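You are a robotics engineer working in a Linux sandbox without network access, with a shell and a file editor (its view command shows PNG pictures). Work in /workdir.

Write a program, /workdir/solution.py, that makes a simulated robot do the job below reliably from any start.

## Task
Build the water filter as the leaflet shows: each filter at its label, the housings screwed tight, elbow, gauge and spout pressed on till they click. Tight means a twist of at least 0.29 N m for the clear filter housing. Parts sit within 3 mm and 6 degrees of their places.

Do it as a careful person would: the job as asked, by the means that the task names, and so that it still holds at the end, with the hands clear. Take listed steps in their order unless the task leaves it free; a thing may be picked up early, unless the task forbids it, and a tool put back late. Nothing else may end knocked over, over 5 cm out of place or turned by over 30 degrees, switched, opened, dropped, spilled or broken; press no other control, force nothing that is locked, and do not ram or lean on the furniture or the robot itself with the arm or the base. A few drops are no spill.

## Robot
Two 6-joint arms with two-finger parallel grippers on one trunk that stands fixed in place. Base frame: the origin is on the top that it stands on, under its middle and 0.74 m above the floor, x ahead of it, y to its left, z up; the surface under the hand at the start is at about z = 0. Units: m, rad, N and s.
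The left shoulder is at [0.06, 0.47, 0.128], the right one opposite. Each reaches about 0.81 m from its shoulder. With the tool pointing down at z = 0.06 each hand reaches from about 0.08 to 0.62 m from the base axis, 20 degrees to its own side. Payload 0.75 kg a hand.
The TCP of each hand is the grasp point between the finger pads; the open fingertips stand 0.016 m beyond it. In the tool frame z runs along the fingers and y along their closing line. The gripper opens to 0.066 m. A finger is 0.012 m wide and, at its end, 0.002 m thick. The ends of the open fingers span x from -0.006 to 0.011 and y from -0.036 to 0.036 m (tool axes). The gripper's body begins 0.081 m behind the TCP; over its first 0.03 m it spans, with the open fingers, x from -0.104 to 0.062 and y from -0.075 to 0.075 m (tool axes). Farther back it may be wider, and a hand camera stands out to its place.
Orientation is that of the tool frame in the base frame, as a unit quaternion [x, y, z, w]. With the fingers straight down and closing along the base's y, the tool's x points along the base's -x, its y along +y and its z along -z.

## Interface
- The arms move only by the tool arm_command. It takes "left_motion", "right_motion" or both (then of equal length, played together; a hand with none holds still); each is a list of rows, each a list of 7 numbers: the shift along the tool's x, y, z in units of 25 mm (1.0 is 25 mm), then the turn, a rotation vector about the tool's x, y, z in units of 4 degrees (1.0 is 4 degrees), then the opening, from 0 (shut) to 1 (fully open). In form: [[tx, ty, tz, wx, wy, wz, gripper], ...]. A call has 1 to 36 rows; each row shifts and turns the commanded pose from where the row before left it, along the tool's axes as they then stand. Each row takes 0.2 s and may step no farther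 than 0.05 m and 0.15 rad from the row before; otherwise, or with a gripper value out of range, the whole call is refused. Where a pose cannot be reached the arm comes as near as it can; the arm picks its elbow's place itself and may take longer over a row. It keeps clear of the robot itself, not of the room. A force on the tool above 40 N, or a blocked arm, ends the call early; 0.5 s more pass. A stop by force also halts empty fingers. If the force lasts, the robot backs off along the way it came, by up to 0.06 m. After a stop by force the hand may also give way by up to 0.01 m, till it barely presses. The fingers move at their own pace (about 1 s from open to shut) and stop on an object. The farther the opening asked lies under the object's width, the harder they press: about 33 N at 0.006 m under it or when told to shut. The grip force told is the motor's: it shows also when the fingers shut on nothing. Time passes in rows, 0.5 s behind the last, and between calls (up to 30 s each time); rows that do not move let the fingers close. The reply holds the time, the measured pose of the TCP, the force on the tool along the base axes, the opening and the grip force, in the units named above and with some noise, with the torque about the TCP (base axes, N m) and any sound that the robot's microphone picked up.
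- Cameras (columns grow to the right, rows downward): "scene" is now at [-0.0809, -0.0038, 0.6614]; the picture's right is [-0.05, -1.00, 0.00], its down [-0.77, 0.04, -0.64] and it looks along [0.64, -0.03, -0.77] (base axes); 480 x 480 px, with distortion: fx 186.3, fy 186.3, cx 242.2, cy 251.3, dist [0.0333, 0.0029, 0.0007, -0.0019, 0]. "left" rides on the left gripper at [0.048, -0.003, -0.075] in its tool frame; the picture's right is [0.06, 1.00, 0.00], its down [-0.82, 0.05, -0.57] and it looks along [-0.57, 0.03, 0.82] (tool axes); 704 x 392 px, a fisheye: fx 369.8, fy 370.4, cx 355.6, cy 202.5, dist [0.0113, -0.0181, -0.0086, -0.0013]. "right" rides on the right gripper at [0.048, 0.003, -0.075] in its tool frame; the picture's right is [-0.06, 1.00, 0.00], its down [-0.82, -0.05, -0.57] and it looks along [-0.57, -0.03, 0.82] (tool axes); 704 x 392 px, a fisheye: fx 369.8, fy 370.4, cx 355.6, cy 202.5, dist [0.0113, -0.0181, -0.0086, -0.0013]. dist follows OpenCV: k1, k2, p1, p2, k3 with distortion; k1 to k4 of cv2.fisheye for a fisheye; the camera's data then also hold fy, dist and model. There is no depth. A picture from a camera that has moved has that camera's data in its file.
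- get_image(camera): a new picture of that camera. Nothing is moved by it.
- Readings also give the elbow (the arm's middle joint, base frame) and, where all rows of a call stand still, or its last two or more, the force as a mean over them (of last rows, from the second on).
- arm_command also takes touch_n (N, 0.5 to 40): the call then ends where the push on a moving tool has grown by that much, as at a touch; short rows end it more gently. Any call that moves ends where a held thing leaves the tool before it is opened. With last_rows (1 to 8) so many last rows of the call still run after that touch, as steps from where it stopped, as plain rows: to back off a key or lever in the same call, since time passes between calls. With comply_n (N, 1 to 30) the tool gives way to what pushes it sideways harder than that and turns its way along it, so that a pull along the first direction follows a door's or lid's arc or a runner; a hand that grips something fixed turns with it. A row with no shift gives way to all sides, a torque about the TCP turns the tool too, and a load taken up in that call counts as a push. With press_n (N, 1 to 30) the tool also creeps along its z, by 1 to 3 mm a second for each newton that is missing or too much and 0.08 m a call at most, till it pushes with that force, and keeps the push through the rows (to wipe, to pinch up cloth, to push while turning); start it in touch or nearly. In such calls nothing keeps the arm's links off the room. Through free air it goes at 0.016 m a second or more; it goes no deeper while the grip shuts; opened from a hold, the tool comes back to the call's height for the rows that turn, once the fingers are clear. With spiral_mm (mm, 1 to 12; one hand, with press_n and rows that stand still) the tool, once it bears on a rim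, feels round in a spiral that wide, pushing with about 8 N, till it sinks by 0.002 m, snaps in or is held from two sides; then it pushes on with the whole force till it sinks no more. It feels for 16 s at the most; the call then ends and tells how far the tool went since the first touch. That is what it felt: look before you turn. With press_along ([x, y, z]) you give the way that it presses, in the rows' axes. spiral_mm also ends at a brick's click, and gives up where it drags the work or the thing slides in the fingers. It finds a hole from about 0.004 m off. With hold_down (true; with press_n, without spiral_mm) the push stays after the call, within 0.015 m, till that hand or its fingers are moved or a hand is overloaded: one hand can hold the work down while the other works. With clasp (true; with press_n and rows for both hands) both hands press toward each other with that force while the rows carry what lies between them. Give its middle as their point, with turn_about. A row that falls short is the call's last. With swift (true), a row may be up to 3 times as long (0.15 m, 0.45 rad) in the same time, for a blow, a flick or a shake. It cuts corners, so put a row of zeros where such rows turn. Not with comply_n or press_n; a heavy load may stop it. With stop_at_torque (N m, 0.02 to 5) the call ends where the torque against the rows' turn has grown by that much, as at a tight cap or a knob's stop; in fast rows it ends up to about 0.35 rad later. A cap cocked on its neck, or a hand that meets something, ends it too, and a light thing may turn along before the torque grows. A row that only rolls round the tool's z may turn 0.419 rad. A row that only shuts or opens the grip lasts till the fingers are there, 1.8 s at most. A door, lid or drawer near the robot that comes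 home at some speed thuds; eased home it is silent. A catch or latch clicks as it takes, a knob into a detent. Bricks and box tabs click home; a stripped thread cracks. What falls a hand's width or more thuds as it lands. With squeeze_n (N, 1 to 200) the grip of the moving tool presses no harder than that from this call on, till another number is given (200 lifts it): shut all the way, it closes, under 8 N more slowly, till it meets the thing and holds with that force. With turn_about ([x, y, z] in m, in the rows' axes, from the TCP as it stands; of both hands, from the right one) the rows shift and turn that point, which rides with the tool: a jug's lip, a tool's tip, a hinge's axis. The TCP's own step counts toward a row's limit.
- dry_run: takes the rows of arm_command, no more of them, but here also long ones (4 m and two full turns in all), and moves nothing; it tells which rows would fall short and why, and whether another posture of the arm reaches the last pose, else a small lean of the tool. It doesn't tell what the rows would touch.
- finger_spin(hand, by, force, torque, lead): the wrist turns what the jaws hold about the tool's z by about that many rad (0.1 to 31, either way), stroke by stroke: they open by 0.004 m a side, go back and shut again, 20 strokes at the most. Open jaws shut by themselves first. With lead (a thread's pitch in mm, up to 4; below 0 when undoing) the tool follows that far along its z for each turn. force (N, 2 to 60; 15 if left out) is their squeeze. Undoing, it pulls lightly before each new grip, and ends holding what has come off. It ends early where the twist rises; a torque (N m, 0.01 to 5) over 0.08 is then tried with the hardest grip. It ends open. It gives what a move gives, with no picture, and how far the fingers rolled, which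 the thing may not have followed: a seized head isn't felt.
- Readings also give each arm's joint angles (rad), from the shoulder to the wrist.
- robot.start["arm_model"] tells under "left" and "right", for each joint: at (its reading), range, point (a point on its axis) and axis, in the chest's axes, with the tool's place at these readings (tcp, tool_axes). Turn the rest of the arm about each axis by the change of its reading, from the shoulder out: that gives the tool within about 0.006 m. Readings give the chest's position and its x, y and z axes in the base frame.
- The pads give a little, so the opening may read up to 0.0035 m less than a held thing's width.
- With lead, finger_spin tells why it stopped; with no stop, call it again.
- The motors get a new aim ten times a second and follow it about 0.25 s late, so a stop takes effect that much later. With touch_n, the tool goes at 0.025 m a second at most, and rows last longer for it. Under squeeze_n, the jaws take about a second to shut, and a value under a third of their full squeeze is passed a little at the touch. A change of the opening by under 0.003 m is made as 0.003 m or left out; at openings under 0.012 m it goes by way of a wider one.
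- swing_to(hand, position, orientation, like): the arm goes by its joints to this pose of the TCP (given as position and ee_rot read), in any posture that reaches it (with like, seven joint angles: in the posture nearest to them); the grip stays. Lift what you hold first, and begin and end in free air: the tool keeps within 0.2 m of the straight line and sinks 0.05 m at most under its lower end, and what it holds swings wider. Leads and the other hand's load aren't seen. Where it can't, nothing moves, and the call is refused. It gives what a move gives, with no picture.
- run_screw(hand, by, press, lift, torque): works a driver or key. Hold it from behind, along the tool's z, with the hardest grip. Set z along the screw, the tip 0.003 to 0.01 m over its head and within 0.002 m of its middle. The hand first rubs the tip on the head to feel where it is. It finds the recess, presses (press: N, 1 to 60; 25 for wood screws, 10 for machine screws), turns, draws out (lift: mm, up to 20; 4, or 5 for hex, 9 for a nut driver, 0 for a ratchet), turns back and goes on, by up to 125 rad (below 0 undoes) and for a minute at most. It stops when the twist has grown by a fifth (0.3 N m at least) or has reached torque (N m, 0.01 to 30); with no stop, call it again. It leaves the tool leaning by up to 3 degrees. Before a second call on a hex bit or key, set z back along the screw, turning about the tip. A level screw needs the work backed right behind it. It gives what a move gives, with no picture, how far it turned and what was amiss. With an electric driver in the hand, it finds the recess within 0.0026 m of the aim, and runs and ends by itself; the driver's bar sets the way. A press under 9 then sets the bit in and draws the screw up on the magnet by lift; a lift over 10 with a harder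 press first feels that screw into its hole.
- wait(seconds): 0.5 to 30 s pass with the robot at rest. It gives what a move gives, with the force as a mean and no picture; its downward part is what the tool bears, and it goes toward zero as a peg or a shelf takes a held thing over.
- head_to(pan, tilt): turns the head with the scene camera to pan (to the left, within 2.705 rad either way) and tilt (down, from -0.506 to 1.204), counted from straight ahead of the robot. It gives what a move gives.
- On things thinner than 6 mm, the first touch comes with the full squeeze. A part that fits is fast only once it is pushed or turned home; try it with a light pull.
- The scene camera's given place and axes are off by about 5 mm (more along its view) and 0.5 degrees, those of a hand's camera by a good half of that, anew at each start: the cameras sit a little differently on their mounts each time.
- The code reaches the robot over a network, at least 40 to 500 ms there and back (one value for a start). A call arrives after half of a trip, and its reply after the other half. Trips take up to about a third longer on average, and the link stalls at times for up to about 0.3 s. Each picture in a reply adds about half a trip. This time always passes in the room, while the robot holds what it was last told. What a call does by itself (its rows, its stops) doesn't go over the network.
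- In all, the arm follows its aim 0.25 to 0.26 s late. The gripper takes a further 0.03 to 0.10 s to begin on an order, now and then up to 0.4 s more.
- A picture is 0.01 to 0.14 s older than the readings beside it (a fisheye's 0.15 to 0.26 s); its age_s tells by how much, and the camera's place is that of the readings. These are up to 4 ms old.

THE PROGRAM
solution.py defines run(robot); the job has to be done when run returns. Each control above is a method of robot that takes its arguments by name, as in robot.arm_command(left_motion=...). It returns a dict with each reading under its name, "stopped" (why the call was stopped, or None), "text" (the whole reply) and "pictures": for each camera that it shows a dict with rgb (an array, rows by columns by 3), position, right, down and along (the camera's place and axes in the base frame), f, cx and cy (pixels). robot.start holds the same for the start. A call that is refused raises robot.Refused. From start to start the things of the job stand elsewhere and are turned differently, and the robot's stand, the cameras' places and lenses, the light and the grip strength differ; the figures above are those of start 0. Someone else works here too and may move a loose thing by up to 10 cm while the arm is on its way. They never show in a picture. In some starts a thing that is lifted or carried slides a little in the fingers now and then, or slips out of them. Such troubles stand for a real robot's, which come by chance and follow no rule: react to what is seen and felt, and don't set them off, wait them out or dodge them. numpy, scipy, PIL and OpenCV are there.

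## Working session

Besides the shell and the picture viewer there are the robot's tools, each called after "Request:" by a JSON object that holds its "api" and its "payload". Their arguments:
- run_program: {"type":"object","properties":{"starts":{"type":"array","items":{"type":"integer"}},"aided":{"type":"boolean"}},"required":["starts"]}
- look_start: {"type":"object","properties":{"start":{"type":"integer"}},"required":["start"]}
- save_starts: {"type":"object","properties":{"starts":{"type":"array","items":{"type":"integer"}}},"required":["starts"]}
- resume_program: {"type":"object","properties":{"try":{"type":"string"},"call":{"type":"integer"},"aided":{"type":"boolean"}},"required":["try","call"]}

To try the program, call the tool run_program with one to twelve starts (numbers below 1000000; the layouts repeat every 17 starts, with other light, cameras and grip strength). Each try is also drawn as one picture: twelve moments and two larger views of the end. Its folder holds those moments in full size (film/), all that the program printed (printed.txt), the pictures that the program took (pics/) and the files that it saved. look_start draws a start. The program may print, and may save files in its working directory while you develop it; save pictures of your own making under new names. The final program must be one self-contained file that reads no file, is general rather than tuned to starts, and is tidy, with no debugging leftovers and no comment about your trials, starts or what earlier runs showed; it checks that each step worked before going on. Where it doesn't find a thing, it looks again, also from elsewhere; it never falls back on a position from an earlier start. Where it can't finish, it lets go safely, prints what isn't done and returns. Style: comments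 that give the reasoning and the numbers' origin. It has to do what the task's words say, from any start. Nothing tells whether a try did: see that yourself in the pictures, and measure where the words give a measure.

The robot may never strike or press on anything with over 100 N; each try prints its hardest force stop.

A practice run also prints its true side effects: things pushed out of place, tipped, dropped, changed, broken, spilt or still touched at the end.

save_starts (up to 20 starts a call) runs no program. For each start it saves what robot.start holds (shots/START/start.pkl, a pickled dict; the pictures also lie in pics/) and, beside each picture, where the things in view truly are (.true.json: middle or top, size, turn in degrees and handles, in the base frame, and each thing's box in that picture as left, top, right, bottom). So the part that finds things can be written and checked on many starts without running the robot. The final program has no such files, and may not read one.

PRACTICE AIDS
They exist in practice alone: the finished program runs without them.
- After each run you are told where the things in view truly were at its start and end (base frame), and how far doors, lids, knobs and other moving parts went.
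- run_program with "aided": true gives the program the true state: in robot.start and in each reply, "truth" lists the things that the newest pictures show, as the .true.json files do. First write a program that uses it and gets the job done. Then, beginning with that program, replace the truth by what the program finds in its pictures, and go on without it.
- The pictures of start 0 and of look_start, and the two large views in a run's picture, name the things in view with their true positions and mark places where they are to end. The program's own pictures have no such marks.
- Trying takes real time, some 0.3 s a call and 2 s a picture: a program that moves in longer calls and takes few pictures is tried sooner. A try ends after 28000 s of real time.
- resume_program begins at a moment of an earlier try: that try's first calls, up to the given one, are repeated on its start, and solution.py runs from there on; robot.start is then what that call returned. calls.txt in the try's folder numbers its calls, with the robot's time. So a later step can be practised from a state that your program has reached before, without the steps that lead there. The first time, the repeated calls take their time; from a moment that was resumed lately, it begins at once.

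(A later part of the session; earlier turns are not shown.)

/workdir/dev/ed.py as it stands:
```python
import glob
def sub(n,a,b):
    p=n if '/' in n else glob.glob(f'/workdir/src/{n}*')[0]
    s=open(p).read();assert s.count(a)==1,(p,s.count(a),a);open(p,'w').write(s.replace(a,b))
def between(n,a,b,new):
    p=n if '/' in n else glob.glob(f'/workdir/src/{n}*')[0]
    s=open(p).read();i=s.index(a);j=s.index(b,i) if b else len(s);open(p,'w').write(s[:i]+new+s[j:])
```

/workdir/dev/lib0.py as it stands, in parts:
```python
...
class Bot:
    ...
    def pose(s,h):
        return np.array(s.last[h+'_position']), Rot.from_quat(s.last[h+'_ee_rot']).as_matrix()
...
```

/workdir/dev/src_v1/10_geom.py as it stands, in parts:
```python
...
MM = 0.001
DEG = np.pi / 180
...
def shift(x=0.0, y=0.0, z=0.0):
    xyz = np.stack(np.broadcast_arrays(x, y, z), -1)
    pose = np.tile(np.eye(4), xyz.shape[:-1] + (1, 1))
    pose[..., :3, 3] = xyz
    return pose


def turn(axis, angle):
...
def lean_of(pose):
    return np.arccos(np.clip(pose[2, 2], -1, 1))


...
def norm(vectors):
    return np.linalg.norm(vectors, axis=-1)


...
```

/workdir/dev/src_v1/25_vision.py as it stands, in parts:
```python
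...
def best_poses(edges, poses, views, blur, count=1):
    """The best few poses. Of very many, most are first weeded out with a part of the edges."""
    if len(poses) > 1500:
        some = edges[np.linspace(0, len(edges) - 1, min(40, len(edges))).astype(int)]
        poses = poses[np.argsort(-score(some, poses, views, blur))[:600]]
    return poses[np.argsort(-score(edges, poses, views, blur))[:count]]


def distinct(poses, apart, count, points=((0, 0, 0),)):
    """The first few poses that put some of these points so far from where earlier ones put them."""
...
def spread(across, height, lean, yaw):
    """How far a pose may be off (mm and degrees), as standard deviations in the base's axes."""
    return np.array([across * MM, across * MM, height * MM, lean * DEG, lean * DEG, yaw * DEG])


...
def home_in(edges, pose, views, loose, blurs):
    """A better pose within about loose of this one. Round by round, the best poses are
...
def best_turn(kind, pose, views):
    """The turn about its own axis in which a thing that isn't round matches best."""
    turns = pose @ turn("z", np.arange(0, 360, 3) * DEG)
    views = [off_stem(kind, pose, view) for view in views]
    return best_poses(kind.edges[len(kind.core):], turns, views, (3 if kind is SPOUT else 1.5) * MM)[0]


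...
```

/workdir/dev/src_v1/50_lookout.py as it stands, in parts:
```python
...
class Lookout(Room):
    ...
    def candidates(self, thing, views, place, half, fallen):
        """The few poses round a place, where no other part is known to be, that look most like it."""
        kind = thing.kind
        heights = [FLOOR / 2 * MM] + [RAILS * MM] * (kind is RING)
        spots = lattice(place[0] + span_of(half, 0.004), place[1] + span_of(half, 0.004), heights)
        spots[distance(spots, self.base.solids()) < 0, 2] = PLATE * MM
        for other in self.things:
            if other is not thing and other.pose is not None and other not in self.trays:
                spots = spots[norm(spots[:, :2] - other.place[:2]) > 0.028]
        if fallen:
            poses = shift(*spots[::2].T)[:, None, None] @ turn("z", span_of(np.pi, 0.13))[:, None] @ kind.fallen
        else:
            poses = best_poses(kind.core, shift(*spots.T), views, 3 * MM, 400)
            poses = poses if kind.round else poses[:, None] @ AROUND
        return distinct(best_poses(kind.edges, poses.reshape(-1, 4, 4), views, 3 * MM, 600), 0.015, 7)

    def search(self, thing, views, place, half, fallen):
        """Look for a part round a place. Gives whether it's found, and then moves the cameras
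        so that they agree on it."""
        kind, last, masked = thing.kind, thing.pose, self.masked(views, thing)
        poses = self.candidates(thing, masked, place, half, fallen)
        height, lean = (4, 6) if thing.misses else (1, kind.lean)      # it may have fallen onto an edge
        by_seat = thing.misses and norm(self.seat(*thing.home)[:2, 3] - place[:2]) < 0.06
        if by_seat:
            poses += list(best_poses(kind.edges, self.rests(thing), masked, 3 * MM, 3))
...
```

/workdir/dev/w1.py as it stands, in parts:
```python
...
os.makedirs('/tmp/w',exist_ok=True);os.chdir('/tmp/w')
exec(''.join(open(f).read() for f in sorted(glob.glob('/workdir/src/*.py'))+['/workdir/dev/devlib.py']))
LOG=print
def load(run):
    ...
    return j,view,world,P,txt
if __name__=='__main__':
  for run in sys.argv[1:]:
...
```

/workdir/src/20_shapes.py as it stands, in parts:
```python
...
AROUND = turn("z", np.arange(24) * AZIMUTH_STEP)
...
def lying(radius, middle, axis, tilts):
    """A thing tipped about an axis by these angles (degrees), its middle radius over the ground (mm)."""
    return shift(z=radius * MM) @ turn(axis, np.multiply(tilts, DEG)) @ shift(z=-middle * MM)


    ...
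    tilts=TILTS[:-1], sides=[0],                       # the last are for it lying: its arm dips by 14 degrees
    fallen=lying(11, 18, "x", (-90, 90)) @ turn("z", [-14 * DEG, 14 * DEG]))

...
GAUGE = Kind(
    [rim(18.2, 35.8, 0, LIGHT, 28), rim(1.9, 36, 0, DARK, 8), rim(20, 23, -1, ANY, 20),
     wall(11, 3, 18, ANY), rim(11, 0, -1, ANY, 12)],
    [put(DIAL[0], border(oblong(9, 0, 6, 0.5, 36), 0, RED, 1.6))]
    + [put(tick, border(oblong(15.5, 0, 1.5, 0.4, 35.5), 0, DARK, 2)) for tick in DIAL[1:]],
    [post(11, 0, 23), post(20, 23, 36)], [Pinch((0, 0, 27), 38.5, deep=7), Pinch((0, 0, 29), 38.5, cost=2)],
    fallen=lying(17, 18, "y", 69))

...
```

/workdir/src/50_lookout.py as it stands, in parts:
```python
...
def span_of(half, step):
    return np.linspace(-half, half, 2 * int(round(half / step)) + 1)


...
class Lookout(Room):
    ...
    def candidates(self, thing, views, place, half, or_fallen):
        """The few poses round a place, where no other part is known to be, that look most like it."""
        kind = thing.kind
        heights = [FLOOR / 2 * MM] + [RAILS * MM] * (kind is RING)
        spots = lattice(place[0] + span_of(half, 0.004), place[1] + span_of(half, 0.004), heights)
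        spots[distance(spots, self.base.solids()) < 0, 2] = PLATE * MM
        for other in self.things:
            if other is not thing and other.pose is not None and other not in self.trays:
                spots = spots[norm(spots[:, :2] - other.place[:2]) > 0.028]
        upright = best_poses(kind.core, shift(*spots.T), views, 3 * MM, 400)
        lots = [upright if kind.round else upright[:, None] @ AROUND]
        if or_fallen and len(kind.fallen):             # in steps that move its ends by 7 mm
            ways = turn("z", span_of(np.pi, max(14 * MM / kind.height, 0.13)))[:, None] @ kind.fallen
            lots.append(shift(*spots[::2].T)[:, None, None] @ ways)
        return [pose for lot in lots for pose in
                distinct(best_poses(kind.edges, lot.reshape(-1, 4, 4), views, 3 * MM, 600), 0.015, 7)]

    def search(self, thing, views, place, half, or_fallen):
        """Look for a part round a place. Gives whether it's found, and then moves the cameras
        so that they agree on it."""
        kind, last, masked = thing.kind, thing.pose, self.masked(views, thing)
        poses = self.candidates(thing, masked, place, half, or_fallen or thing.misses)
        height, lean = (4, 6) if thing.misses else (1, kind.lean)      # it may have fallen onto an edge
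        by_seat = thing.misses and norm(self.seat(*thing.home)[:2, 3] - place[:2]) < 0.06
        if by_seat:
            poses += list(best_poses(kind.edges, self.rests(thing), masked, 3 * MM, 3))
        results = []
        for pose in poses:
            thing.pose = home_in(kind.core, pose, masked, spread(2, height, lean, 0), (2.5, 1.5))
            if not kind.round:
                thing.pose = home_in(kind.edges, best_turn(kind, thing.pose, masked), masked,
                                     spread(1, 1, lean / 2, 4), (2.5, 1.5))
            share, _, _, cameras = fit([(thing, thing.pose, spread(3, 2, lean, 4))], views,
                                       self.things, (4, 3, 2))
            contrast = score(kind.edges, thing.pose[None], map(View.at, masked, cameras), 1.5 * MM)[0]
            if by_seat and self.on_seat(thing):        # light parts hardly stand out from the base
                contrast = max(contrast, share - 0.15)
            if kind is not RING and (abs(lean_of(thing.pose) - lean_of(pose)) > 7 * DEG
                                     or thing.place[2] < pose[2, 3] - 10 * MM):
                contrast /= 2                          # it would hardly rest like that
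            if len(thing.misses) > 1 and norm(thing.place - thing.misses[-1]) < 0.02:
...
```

View /tmp/a.png

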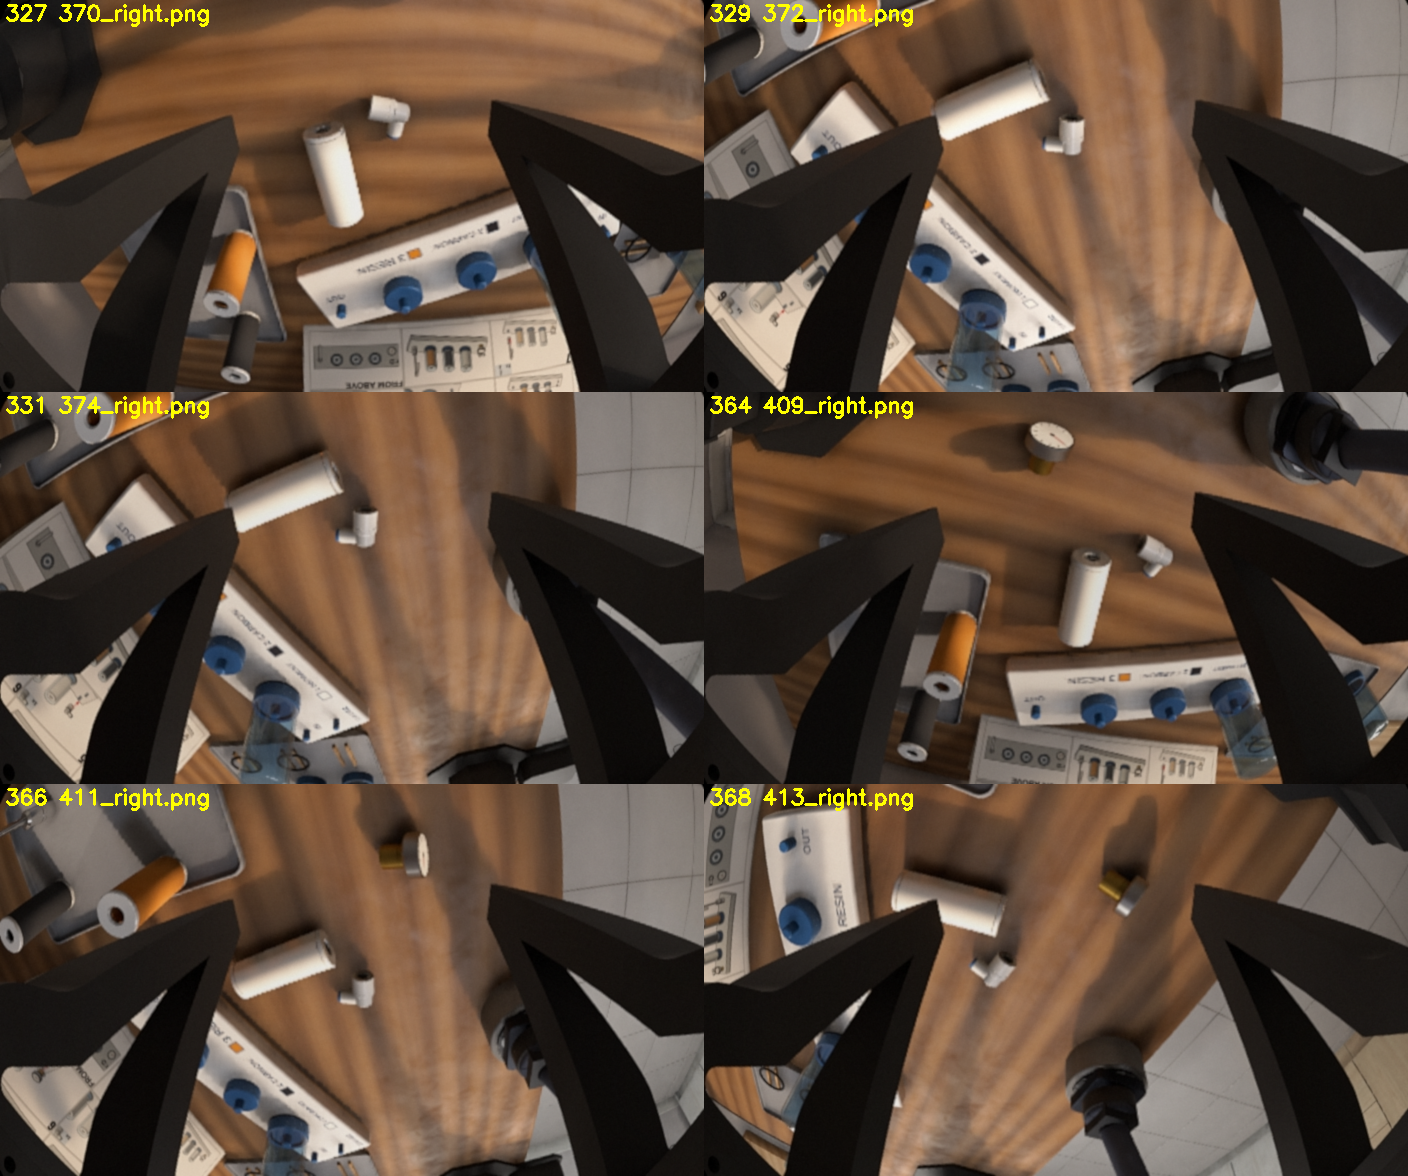

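```bash
cd /workdir && cat > /tmp/w2.py <<'E'
import sys
src=open('/workdir/dev/w1.py').read().replace("exec(''.join(open(f).read()","exec(''.join(open(f).read().replace('            results.append((share','            if norm(pose[:2,3]-TR)<0.035: print(\"      cand\",pose[:3,3]/MM,pose[:3,2]*10,\"->\",thing.place/MM,thing.pose[:3,2]*10,thing.pose[2,:3]*10,\"share %.2f contrast %.2f\"%(share,contrast))\\n            results.append((share')").split("if __name__")[0]
exec(src)
j,view,world,P,txt=load('024_start35')
for k,TR,ns in ((0,(.18,-.078),(331,368,374,380,386)),(1,(.11,-.21),(368,374,380,386)))[int(sys.argv[1]):][:1]:
  for n in ns:
    i=P.index(n);V=[view(m) for m in P[i-2:i+1]];world(n);t=j.fittings[k];place=np.array([.15,-.13,0]);t.misses=[place];print(n);j.search(t,V,place,0.14,True)
E
export OMP_NUM_THREADS=1 OPENBLAS_NUM_THREADS=1; (python3 /tmp/w2.py 0 > /tmp/o1.txt 2>&1 &  python3 /tmp/w2.py 1 > /tmp/o2.txt 2>&1; wait); cat /tmp/o1.txt /tmp/o2.txt | cut -c1-170
```

```text
331
      cand [170. -78.   2.] [ 0.  0. 10.] -> [172.  -79.2  -3.5] [-1.6 -1.9  9.7] [-2.4 -0.6  9.7] share 0.41 contrast 0.19
      cand [167.1 -90.6  13. ] [3.8 9.2 0. ] -> [169.1 -89.8   9.5] [ 2.8  9.3 -2.3] [ 0.1  9.7 -2.3] share 0.78 contrast 0.32
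search elbow 0.46 at [ 284.4 -115.6   19.9] lean 92.7 yaw -167.8 ERR [112.2 -39.4  28.9] 25.2 tilt 90
368
      cand [174. -78.   2.] [ 0.  0. 10.] -> [171.3 -80.2  -8. ] [2.1 1.6 9.6] [2.  1.7 9.6] share 0.59 contrast 0.25
      cand [170. -94.   2.] [ 0.  0. 10.] -> [173.5 -87.9  -0.6] [0.7 4.1 9.1] [-4.  -0.9  9.1] share 0.51 contrast 0.21
      cand [ 178. -100.   13.] [-0. 10.  0.] -> [171.8 -94.9  10.9] [ 1.6  9.8 -0.9] [ 9.7 -2.2 -0.9] share 0.71 contrast 0.42
search elbow 0.30 at [171.8 -94.9  10.9] lean 95.0 yaw 11.7 ERR [ -2.3 -16.4  19.9] -157.3 tilt 90
374
      cand [174. -78.   2.] [ 0.  0. 10.] -> [174.8 -77.2   3.4] [ 1.1 -2.   9.7] [ 1.6 -1.7  9.7] share 0.60 contrast 0.22
      cand [170. -98.   2.] [ 0.  0. 10.] -> [174.4 -92.6  -8.2] [-0.9  0.8  9.9] [0.6 1.1 9.9] share 0.52 contrast 0.19
      cand [174. -96.  13.] [ 0. 10.  0.] -> [171.8 -93.6   9. ] [ 2.   9.8 -0.5] [ 1.4  9.9 -0.5] share 0.79 contrast 0.59
      cand [167.1 -53.4  13. ] [ 3.8 -9.2  0. ] -> [167.  -53.   10.2] [ 3.5 -9.3 -0.5] [ 0.9 -9.9 -0.5] share 0.42 contrast 0.32
      cand [194.6 -88.9  13. ] [-9.2  3.8  0. ] -> [199.9 -84.7   7.9] [-9.8  1.9  0.6] [3.2 9.4 0.6] share 0.56 contrast 0.35
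search elbow 0.47 at [171.8 -93.6   9. ] lean 93.0 yaw 168.0 ERR [ -2.3 -15.1  18. ] -1.0 tilt 90
380
      cand [174. -78.   2.] [ 0.  0. 10.] -> [168.9 -72.3 -13.3] [2.6 0.6 9.6] [2.5 0.8 9.6] share 0.67 contrast 0.24
      cand [170. -94.   2.] [ 0.  0. 10.] -> [173.7 -92.4  -6.2] [-1.   0.5  9.9] [-0.5  1.   9.9] share 0.52 contrast 0.32
      cand [174. -96.  13.] [-0. 10.  0.] -> [173.  -91.    9.2] [ 1.8  9.7 -1.9] [ 1.4  9.7 -1.9] share 0.74 contrast 0.28
      cand [200. -86.  13.] [-10.  -0.   0.] -> [198.4 -86.5  14.3] [-9.7  1.8 -1.5] [ 9.2  3.6 -1.5] share 0.56 contrast 0.17
search elbow 0.21 at [173.  -91.    9.2] lean 101.1 yaw 168.1 ERR [ -1.1 -12.6  18.2] -0.9 tilt 90
386
      cand [174. -78.   2.] [ 0.  0. 10.] -> [170.8 -79.8  -7.1] [2.2 1.3 9.7] [2.1 1.4 9.7] share 0.61 contrast 0.24
      cand [170. -98.   2.] [ 0.  0. 10.] -> [173.3 -92.8  -8.7] [-0.5  0.9  9.9] [0.9 0.6 9.9] share 0.52 contrast 0.20
      cand [174. -96.  13.] [-0. 10.  0.] -> [171.3 -94.3   9.7] [ 2.   9.8 -0.3] [ 1.2  9.9 -0.3] share 0.76 contrast 0.60
search elbow 0.46 at [171.3 -94.3   9.7] lean 91.8 yaw 168.0 ERR [ -2.8 -15.8  18.7] -1.0 tilt 90
368
      cand [  98. -210.    2.] [ 0.  0. 10.] -> [  97.  -212.3   -8.8] [0.4 1.  9.9] [ 0.6 -0.9  9.9] share 0.29 contrast 0.09
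      cand [ 126.8 -210.    12.5] [-9.3 -0.   3.6] -> [ 126.6 -210.1    6.5] [-9.3  0.3  3.6] [-9.2  1.7  3.6] share 0.79 contrast 0.38
search gauge 0.30 at [ 126.6 -210.1    6.5] lean 69.0 yaw -154.0 ERR [16.6 -0.1  8.5] 4.0 tilt 69
374
      cand [  94. -210.    2.] [ 0.  0. 10.] -> [  96.2 -207.3   -1.6] [-0.7 -1.1  9.9] [-1.2 -0.3  9.9] share 0.32 contrast 0.06
      cand [ 126.8 -210.    12.5] [-9.3 -0.   3.6] -> [ 126.2 -210.2    6.2] [-9.3  0.4  3.7] [-9.1  2.1  3.7] share 0.81 contrast 0.37
search gauge 0.30 at [ 126.2 -210.2    6.2] lean 68.5 yaw -149.5 ERR [16.2 -0.2  8.2] 8.5 tilt 69
380
      cand [  98. -210.    2.] [ 0.  0. 10.] -> [  96.5 -208.3    0.7] [-1.6 -0.4  9.9] [-1.6  0.4  9.9] share 0.29 contrast 0.10
      cand [ 126.8 -210.    12.5] [-9.3 -0.   3.6] -> [ 126.6 -210.     6.5] [-9.3  0.4  3.6] [-9.3  1.2  3.6] share 0.90 contrast 0.42
search gauge 0.37 at [ 126.6 -210.     6.5] lean 69.0 yaw -162.2 ERR [16.6 -0.   8.5] -4.2 tilt 69
386
      cand [  98. -210.    2.] [ 0.  0. 10.] -> [  97.6 -209.4  -11. ] [ 0.3 -0.3 10. ] [-0.4 -0.1 10. ] share 0.30 contrast 0.09
      cand [ 126.8 -210.    12.5] [-9.3 -0.   3.6] -> [ 126.4 -210.     5.7] [-9.3  0.4  3.6] [-9.1  1.8  3.6] share 0.84 contrast 0.39
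search gauge 0.33 at [ 126.4 -210.     5.7] lean 68.7 yaw -154.4 ERR [16.4  0.   7.7] 3.6 tilt 69
```

```bash
cd /workdir && python3 - <<'E'
exec(open('dev/ed.py').read())
sub('20','lying(17, 18, "y", 69)','lying(14, 18, "y", 69)')
sub('20','fallen=lying(11, 18, "x", (-90, 90))','fallen=lying(9, 18, "x", (-90, 90))')
between('50','''        upright = best_poses(kind.core''','''    def search(self''','''        poses = best_poses(kind.core, shift(*spots.T), views, 3 * MM, 400)
        poses = poses if kind.round else (poses[:, None] @ AROUND).reshape(-1, 4, 4)
        chosen = distinct(best_poses(kind.edges, poses, views, 3 * MM, 600), 0.015, 7)
        if or_fallen and len(kind.fallen):
            edges = kind.core if kind is GAUGE else kind.edges         # its dial's marks face aside
            poses = shift(*spots[::2].T)[:, None, None] @ turn("z", span_of(np.pi, 0.13))[:, None] @ kind.fallen
            poses = best_poses(edges, poses.reshape(-1, 4, 4), views, 3 * MM, 600)
            chosen += [home_in(edges, pose, views, spread(3, 1.5, 0.7, 3), (3, 2, 1.5))
                       for pose in distinct(poses, 0.015, 7)]
        return chosen

''')
sub('50','''            thing.pose = home_in(kind.core, pose, masked, spread(2, height, lean, 0), (2.5, 1.5))
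            if not kind.round:
                thing.pose = home_in(kind.edges, best_turn(kind, thing.pose, masked), masked,
                                     spread(1, 1, lean / 2, 4), (2.5, 1.5))
''','''            thing.pose, standing = pose, lean_of(pose) < 45 * DEG
            if standing:
                thing.pose = home_in(kind.core, pose, masked, spread(2, height, lean, 0), (2.5, 1.5))
            if standing and not kind.round:
                thing.pose = home_in(kind.edges, best_turn(kind, thing.pose, masked), masked,
                                     spread(1, 1, lean / 2, 4), (2.5, 1.5))
''')
E
cat > /tmp/w2.py <<'E'
import sys
src=open('/workdir/dev/w1.py').read().replace("exec(''.join(open(f).read()","exec(''.join(open(f).read().replace('            results.append((share','            if share*contrast>0.17: print(\"      cand\",thing.place/MM,thing.pose[:3,2]*10,\"share %.2f contrast %.2f\"%(share,contrast))\\n            results.append((share')").split("if __name__")[0]
exec(src)
rng=np.random.default_rng(1)
for run,k,TR,ns in ((('024_start35',0,(.18,-.078),(331,368,374,380,386)),('024_start35',1,(.11,-.21),(368,374,380,386)),('024_start37',0,(.14,-.11),(299,305,311,317))),
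    (('024_start35',2,(.12,-.24),(409,417,425,433)),('024_start37',2,(.35,.19),(339,346,352,358))))[int(sys.argv[1])]:
  j,view,world,P,txt=load(run)
  for n in ns:
    i=P.index(n);V=[view(m) for m in P[i-2:i+1] if n-m<5];world(n);t=j.fittings[k];place=np.r_[TR+rng.normal(size=2)*0.02,0];t.misses=[place];print(run,n,len(V));t0=time.time();j.search(t,V,place,0.14,True);print('      %.0f s'%(time.time()-t0))
E
export OMP_NUM_THREADS=1 OPENBLAS_NUM_THREADS=1; (python3 /tmp/w2.py 0 > /tmp/o1.txt 2>&1 &  python3 /tmp/w2.py 1 > /tmp/o2.txt 2>&1; wait); cat /tmp/o1.txt /tmp/o2.txt | cut -c1-100
```

```text
024_start35 331 3
      cand [ 278.  -112.9   11.3] [-2.1 -2.4  9.5] share 0.57 contrast 0.33
      cand [ 188.6 -128.7   15.5] [9.6 2.7 0.8] share 0.37 contrast 0.54
      cand [168.5 -91.5   9.9] [ 2.4  9.7 -0.7] share 0.75 contrast 0.64
      cand [ 279.5 -106.4   17.1] [ -0.4 -10.   -0.8] share 0.53 contrast 0.49
      cand [ 258.1 -109.1    8.8] [ 1.9 -9.8  0.3] share 0.52 contrast 0.48
      cand [ 255.6 -120.9   13.9] [9.5 3.  0.6] share 0.49 contrast 0.37
      cand [ 273.3 -138.9   13.1] [ 3.6  9.3 -0.5] share 0.49 contrast 0.38
search elbow 0.48 at [168.5 -91.5   9.9] lean 94.0 yaw 165.3 ERR [ -3.7 -15.3  18.9] -1.7 tilt 90
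      2 s
024_start35 368 3
      cand [ 303.7 -239.7    3. ] [ 1.1 -0.4  9.9] share 0.54 contrast 0.33
      cand [171.4 -94.9   9.3] [2.  9.8 0. ] share 0.79 contrast 0.59
      cand [ 296.5 -112.8   17. ] [-7.7 -6.3  0.7] share 0.51 contrast 0.39
      cand [ 288.8 -132.2   12.9] [-9.6 -2.9  0.4] share 0.59 contrast 0.44
      cand [ 197.7 -129.1   15.9] [ 9.5  3.  -0.7] share 0.41 contrast 0.51
      cand [ 270.5 -111.3   15.9] [ 2.1 -9.8  0.1] share 0.45 contrast 0.43
      cand [295.1 -84.6  14.5] [-0.2 -9.9  1.1] share 0.49 contrast 0.39
search elbow 0.46 at [171.4 -94.9   9.3] lean 89.7 yaw 168.2 ERR [ -2.8 -16.4  18.3] -0.8 tilt 90
      2 s
024_start35 374 3
      cand [171.6 -94.6   8.6] [2.  9.8 0.2] share 0.82 contrast 0.58
      cand [ 198.1 -129.    15.5] [ 9.5  3.1 -0.6] share 0.39 contrast 0.52
      cand [ 263.7 -111.6   13.2] [ 2.4 -9.7  0.8] share 0.52 contrast 0.42
      cand [ 283.3 -131.7   12.5] [-9.5 -3.2  0.2] share 0.65 contrast 0.45
      cand [199.5 -87.2  11.7] [-9.8  2.1 -0.1] share 0.60 contrast 0.36
search elbow 0.48 at [171.6 -94.6   8.6] lean 88.6 yaw 169.0 ERR [ -2.5 -16.1  17.6] -0.0 tilt 90
      3 s
024_start35 380 3
      cand [ 268.3 -110.6   12.6] [ 2.4 -9.7 -0. ] share 0.52 contrast 0.47
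      cand [171.5 -94.8   9.7] [ 1.9  9.8 -0.2] share 0.78 contrast 0.59
      cand [ 286.4 -131.4   10.3] [-9.5 -3.   0.5] share 0.63 contrast 0.47
      cand [ 205.1 -128.3   13.8] [ 9.6  2.8 -0.1] share 0.50 contrast 0.47
      cand [ 235.2 -123.5   17.3] [-9.8 -1.9  0.2] share 0.57 contrast 0.34
      cand [198.2 -86.8  13.5] [-9.6  2.3 -1.3] share 0.57 contrast 0.37
      cand [ 213.4 -118.3   13.7] [  0.1 -10.    0.2] share 0.47 contrast 0.37
search elbow 0.46 at [171.5 -94.8   9.7] lean 91.1 yaw 168.7 ERR [ -2.6 -16.4  18.7] -0.3 tilt 90
      3 s
024_start35 386 3
      cand [171.5 -94.1   8.8] [ 2.1  9.8 -0. ] share 0.76 contrast 0.59
      cand [ 195.4 -129.9   14.6] [9.7 2.4 0.6] share 0.40 contrast 0.47
      cand [ 287.9 -131.7   11.6] [-9.5 -2.9  0.5] share 0.67 contrast 0.47
      cand [ 265.  -111.7   14.7] [ 2.5 -9.7  0.7] share 0.52 contrast 0.42
      cand [ 295.6 -113.5   18.8] [-7.9 -6.   1.2] share 0.45 contrast 0.38
      cand [ 212.1 -118.9   14.6] [  0.3 -10.    0.3] share 0.50 contrast 0.36
search elbow 0.45 at [171.5 -94.1   8.8] lean 90.1 yaw 168.0 ERR [ -2.6 -15.6  17.8] -1.0 tilt 90
      3 s
024_start35 368 3
      cand [ 126.5 -210.4    6.4] [-9.3  0.4  3.6] share 0.80 contrast 0.39
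search gauge 0.31 at [ 126.5 -210.4    6.4] lean 68.9 yaw -169.6 ERR [16.5 -0.4  8.4] -11.6 tilt 69
      2 s
024_start35 374 3
      cand [ 126.3 -210.3    6. ] [-9.3  0.3  3.6] share 0.77 contrast 0.36
search gauge 0.28 at [ 126.3 -210.3    6. ] lean 68.6 yaw -172.9 ERR [16.3 -0.3  8. ] -14.9 tilt 69
      2 s
024_start35 380 3
      cand [ 126.5 -210.2    6.2] [-9.3  0.4  3.6] share 0.81 contrast 0.40
      cand [ 126.5 -209.9    6.6] [-9.3  0.4  3.6] share 0.88 contrast 0.42
search gauge 0.37 at [ 126.5 -209.9    6.6] lean 68.9 yaw -163.0 ERR [16.5  0.1  8.6] -5.0 tilt 69
      1 s
024_start35 386 3
      cand [ 126.4 -210.1    5.9] [-9.3  0.4  3.7] share 0.80 contrast 0.39
search gauge 0.31 at [ 126.4 -210.1    5.9] lean 68.5 yaw -174.7 ERR [16.4 -0.1  7.9] -16.7 tilt 69
      1 s
024_start37 299 3
      cand [ 104.4 -239.6   13.1] [ 0.7 -0.9  9.9] share 0.51 contrast 0.44
      cand [141.3 -97.8   8.6] [ -0.7 -10.    0.2] share 0.65 contrast 0.54
      cand [ 107.6 -233.2   17.4] [-4.7 -8.8  0.1] share 0.47 contrast 0.42
      cand [142.  -98.2  10.2] [ -0.9 -10.   -0.1] share 0.65 contrast 0.54
      cand [  94.7 -263.3   16.8] [ 3.4  9.4 -0. ] share 0.50 contrast 0.42
search elbow 0.35 at [141.3 -97.8   8.6] lean 88.7 yaw -3.6 ERR [ 1.3 14.6 17.6] -0.6 tilt 90
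      2 s
024_start37 305 3
      cand [ 102.5 -239.7   12. ] [ 1.2 -0.3  9.9] share 0.45 contrast 0.41
      cand [ 115.6 -262.2    1.1] [ 0.8 -0.6 10. ] share 0.50 contrast 0.55
      cand [139.5 -98.    8.7] [-0.9 -9.9  0.4] share 0.67 contrast 0.50
      cand [ 103.9 -229.9   17.7] [-3.7 -9.3  0.4] share 0.47 contrast 0.50
      cand [  88.5 -248.5   13.2] [ 8.6 -5.1  0.1] share 0.49 contrast 0.37
      cand [  91.6 -263.6   15.6] [ 2.6  9.7 -0.3] share 0.43 contrast 0.40
      cand [12.7 40.2 12.2] [-3.9 -9.2  0.5] share 0.57 contrast 0.36
search elbow 0.34 at [139.5 -98.    8.7] lean 87.7 yaw -4.7 ERR [-0.5 14.4 17.7] -1.7 tilt 90
      2 s
024_start37 311 3
      cand [140.8 -97.7   8.4] [ -0.6 -10.    0.2] share 0.61 contrast 0.55
      cand [138.7 -97.   12.6] [ 0.1 -9.9 -1. ] share 0.58 contrast 0.54
search elbow 0.33 at [140.8 -97.7   8.4] lean 88.8 yaw -3.0 ERR [ 0.8 14.8 17.4] -0.0 tilt 90
      2 s
024_start37 317 3
      cand [141.2 -97.7   8.4] [ -0.7 -10.    0.3] share 0.63 contrast 0.53
      cand [  94.4 -239.4   17.1] [ 9.9 -1.4 -0.6] share 0.49 contrast 0.39
      cand [ 170.1 -286.3   15.3] [3.7 9.3 0.1] share 0.44 contrast 0.41
      cand [  95.  -262.7   16.6] [3.2 9.4 1.2] share 0.47 contrast 0.44
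      cand [ 107.4 -233.5   17.5] [-4.6 -8.9  0.3] share 0.49 contrast 0.43
search elbow 0.34 at [141.2 -97.7   8.4] lean 88.4 yaw -3.6 ERR [ 1.2 14.8 17.4] -0.6 tilt 90
      2 s
024_start35 409 2
      cand [ 257.  -289.7   -1.5] [ 0.4  0.8 10. ] share 0.61 contrast 0.39
      cand [ 257.5 -249.3   -0.4] [ 0.5 -0.2 10. ] share 0.76 contrast 0.49
      cand [ 258.8 -277.5   -2. ] [ 0.4  0.9 10. ] share 0.84 contrast 0.27
      cand [ 122.3 -239.5   10.3] [-9.4 -3.4 -0.3] share 0.66 contrast 0.53
      cand [ 260.8 -253.6   10.6] [ -0.7 -10.   -0.3] share 0.82 contrast 0.41
search spout 0.38 at [ 257.5 -249.3   -0.4] lean 3.1 yaw -2.3 ERR [160.4 132.9 -44.2] 142.7 tilt 92
      2 s
024_start35 417 2
      cand [ 257.5 -283.5   -5.3] [ 0.3  0.9 10. ] share 0.49 contrast 0.45
      cand [ 123.1 -239.4   12.2] [-9.4 -3.5 -0.3] share 0.58 contrast 0.49
      cand [ 121.7 -239.3    9.5] [-9.4 -3.4 -0.4] share 0.62 contrast 0.53
search spout 0.33 at [ 121.7 -239.3    9.5] lean 92.1 yaw 139.5 ERR [ 24.6 142.9 -34.4] -75.5 tilt 9
      2 s
024_start35 425 2
      cand [ 121.5 -238.5   10.3] [-9.3 -3.5 -0.2] share 0.52 contrast 0.43
      cand [ 120.5 -238.8    8.5] [-9.3 -3.6 -0.1] share 0.54 contrast 0.45
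search spout 0.24 at [ 120.5 -238.8    8.5] lean 90.6 yaw -115.7 ERR [ 23.4 143.5 -35.3] 29.3 tilt 9
      2 s
024_start35 433 2
      cand [ 122.3 -239.4   11.6] [-9.4 -3.4 -0.6] share 0.60 contrast 0.52
      cand [ 121.9 -239.3   10.5] [-9.4 -3.4 -0.5] share 0.59 contrast 0.53
      cand [ 260.7 -249.8   12.7] [ -0.7 -10.   -0.2] share 0.81 contrast 0.32
search spout 0.31 at [ 122.3 -239.4   11.6] lean 93.3 yaw 134.7 ERR [ 25.2 142.8 -32.2] -80.3 tilt 9
      2 s
024_start37 339 3
      cand [273.9 351.2  14.3] [-2.5 -9.7 -0.3] share 0.50 contrast 0.39
      cand [253.2 362.   11. ] [-1.1 -9.9 -0.2] share 0.55 contrast 0.39
      cand [299.5 335.5  14. ] [-4.4 -9.  -0.4] share 0.47 contrast 0.37
      cand [282.6 346.6  12.1] [-3.2 -9.5 -0.2] share 0.48 contrast 0.39
search spout 0.21 at [253.2 362.   11. ] lean 91.4 yaw 26.2 ERR [ 13.3 191.1 -32.8] 84.2 tilt 92
      3 s
024_start37 346 2
      cand [457.1 409.   13.4] [ -0.5 -10.   -0.3] share 0.74 contrast 0.50
      cand [475.8 413.5   9.3] [ -0.4 -10.   -0.3] share 0.72 contrast 0.50
      cand [431.7 406.7  15.3] [ 1.4 -9.9 -0.6] share 0.70 contrast 0.51
      cand [459.1  89.1  15.1] [-0.5 10.  -0.4] share 0.73 contrast 0.47
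      cand [507.5 112.3  12.8] [-3.3  9.4 -0.4] share 0.70 contrast 0.49
      cand [386.3 405.5  11. ] [ -0.5 -10.    0.1] share 0.65 contrast 0.40
      cand [414.7 409.5  16.8] [ 2.2 -9.7 -0.6] share 0.71 contrast 0.50
search spout 0.37 at [457.1 409.   13.4] lean 91.7 yaw 134.9 ERR [217.2 238.1 -30.4] -167.1 tilt 92
      2 s
024_start37 352 3
      cand [523.1 143.8  11.1] [-5.9  8.1 -0.3] share 0.66 contrast 0.49
      cand [517.9 138.5  14.5] [-5.5  8.3 -0.5] share 0.67 contrast 0.48
      cand [478.1 108.3  13.3] [-2.6  9.7 -0.4] share 0.67 contrast 0.53
      cand [532.8 156.4  11. ] [-6.7  7.4 -0.3] share 0.74 contrast 0.47
      cand [252.8 393.9  12.6] [-5.1 -8.6 -0.2] share 0.50 contrast 0.44
      cand [501.1 121.7  15.8] [-4.3  9.  -0.5] share 0.61 contrast 0.51
      cand [229.8 406.3  10.9] [-3.1 -9.5 -0.5] share 0.50 contrast 0.42
search spout 0.35 at [478.1 108.3  13.3] lean 92.4 yaw 46.4 ERR [238.1 -62.7 -30.5] 104.4 tilt 92
      3 s
024_start37 358 3
      cand [266.  356.9  13.7] [-2.  -9.8  0.1] share 0.49 contrast 0.38
      cand [253.9 361.4  11.9] [-1.1 -9.9  0.3] share 0.56 contrast 0.39
      cand [243.4 365.1  13.2] [ -0.4 -10.    0.2] share 0.52 contrast 0.38
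      cand [377.1 210.2  12.9] [ -0.8 -10.   -0.2] share 0.57 contrast 0.31
search spout 0.22 at [253.9 361.4  11.9] lean 88.4 yaw -26.1 ERR [ 14.  190.4 -31.9] 31.9 tilt 92
      3 s
```

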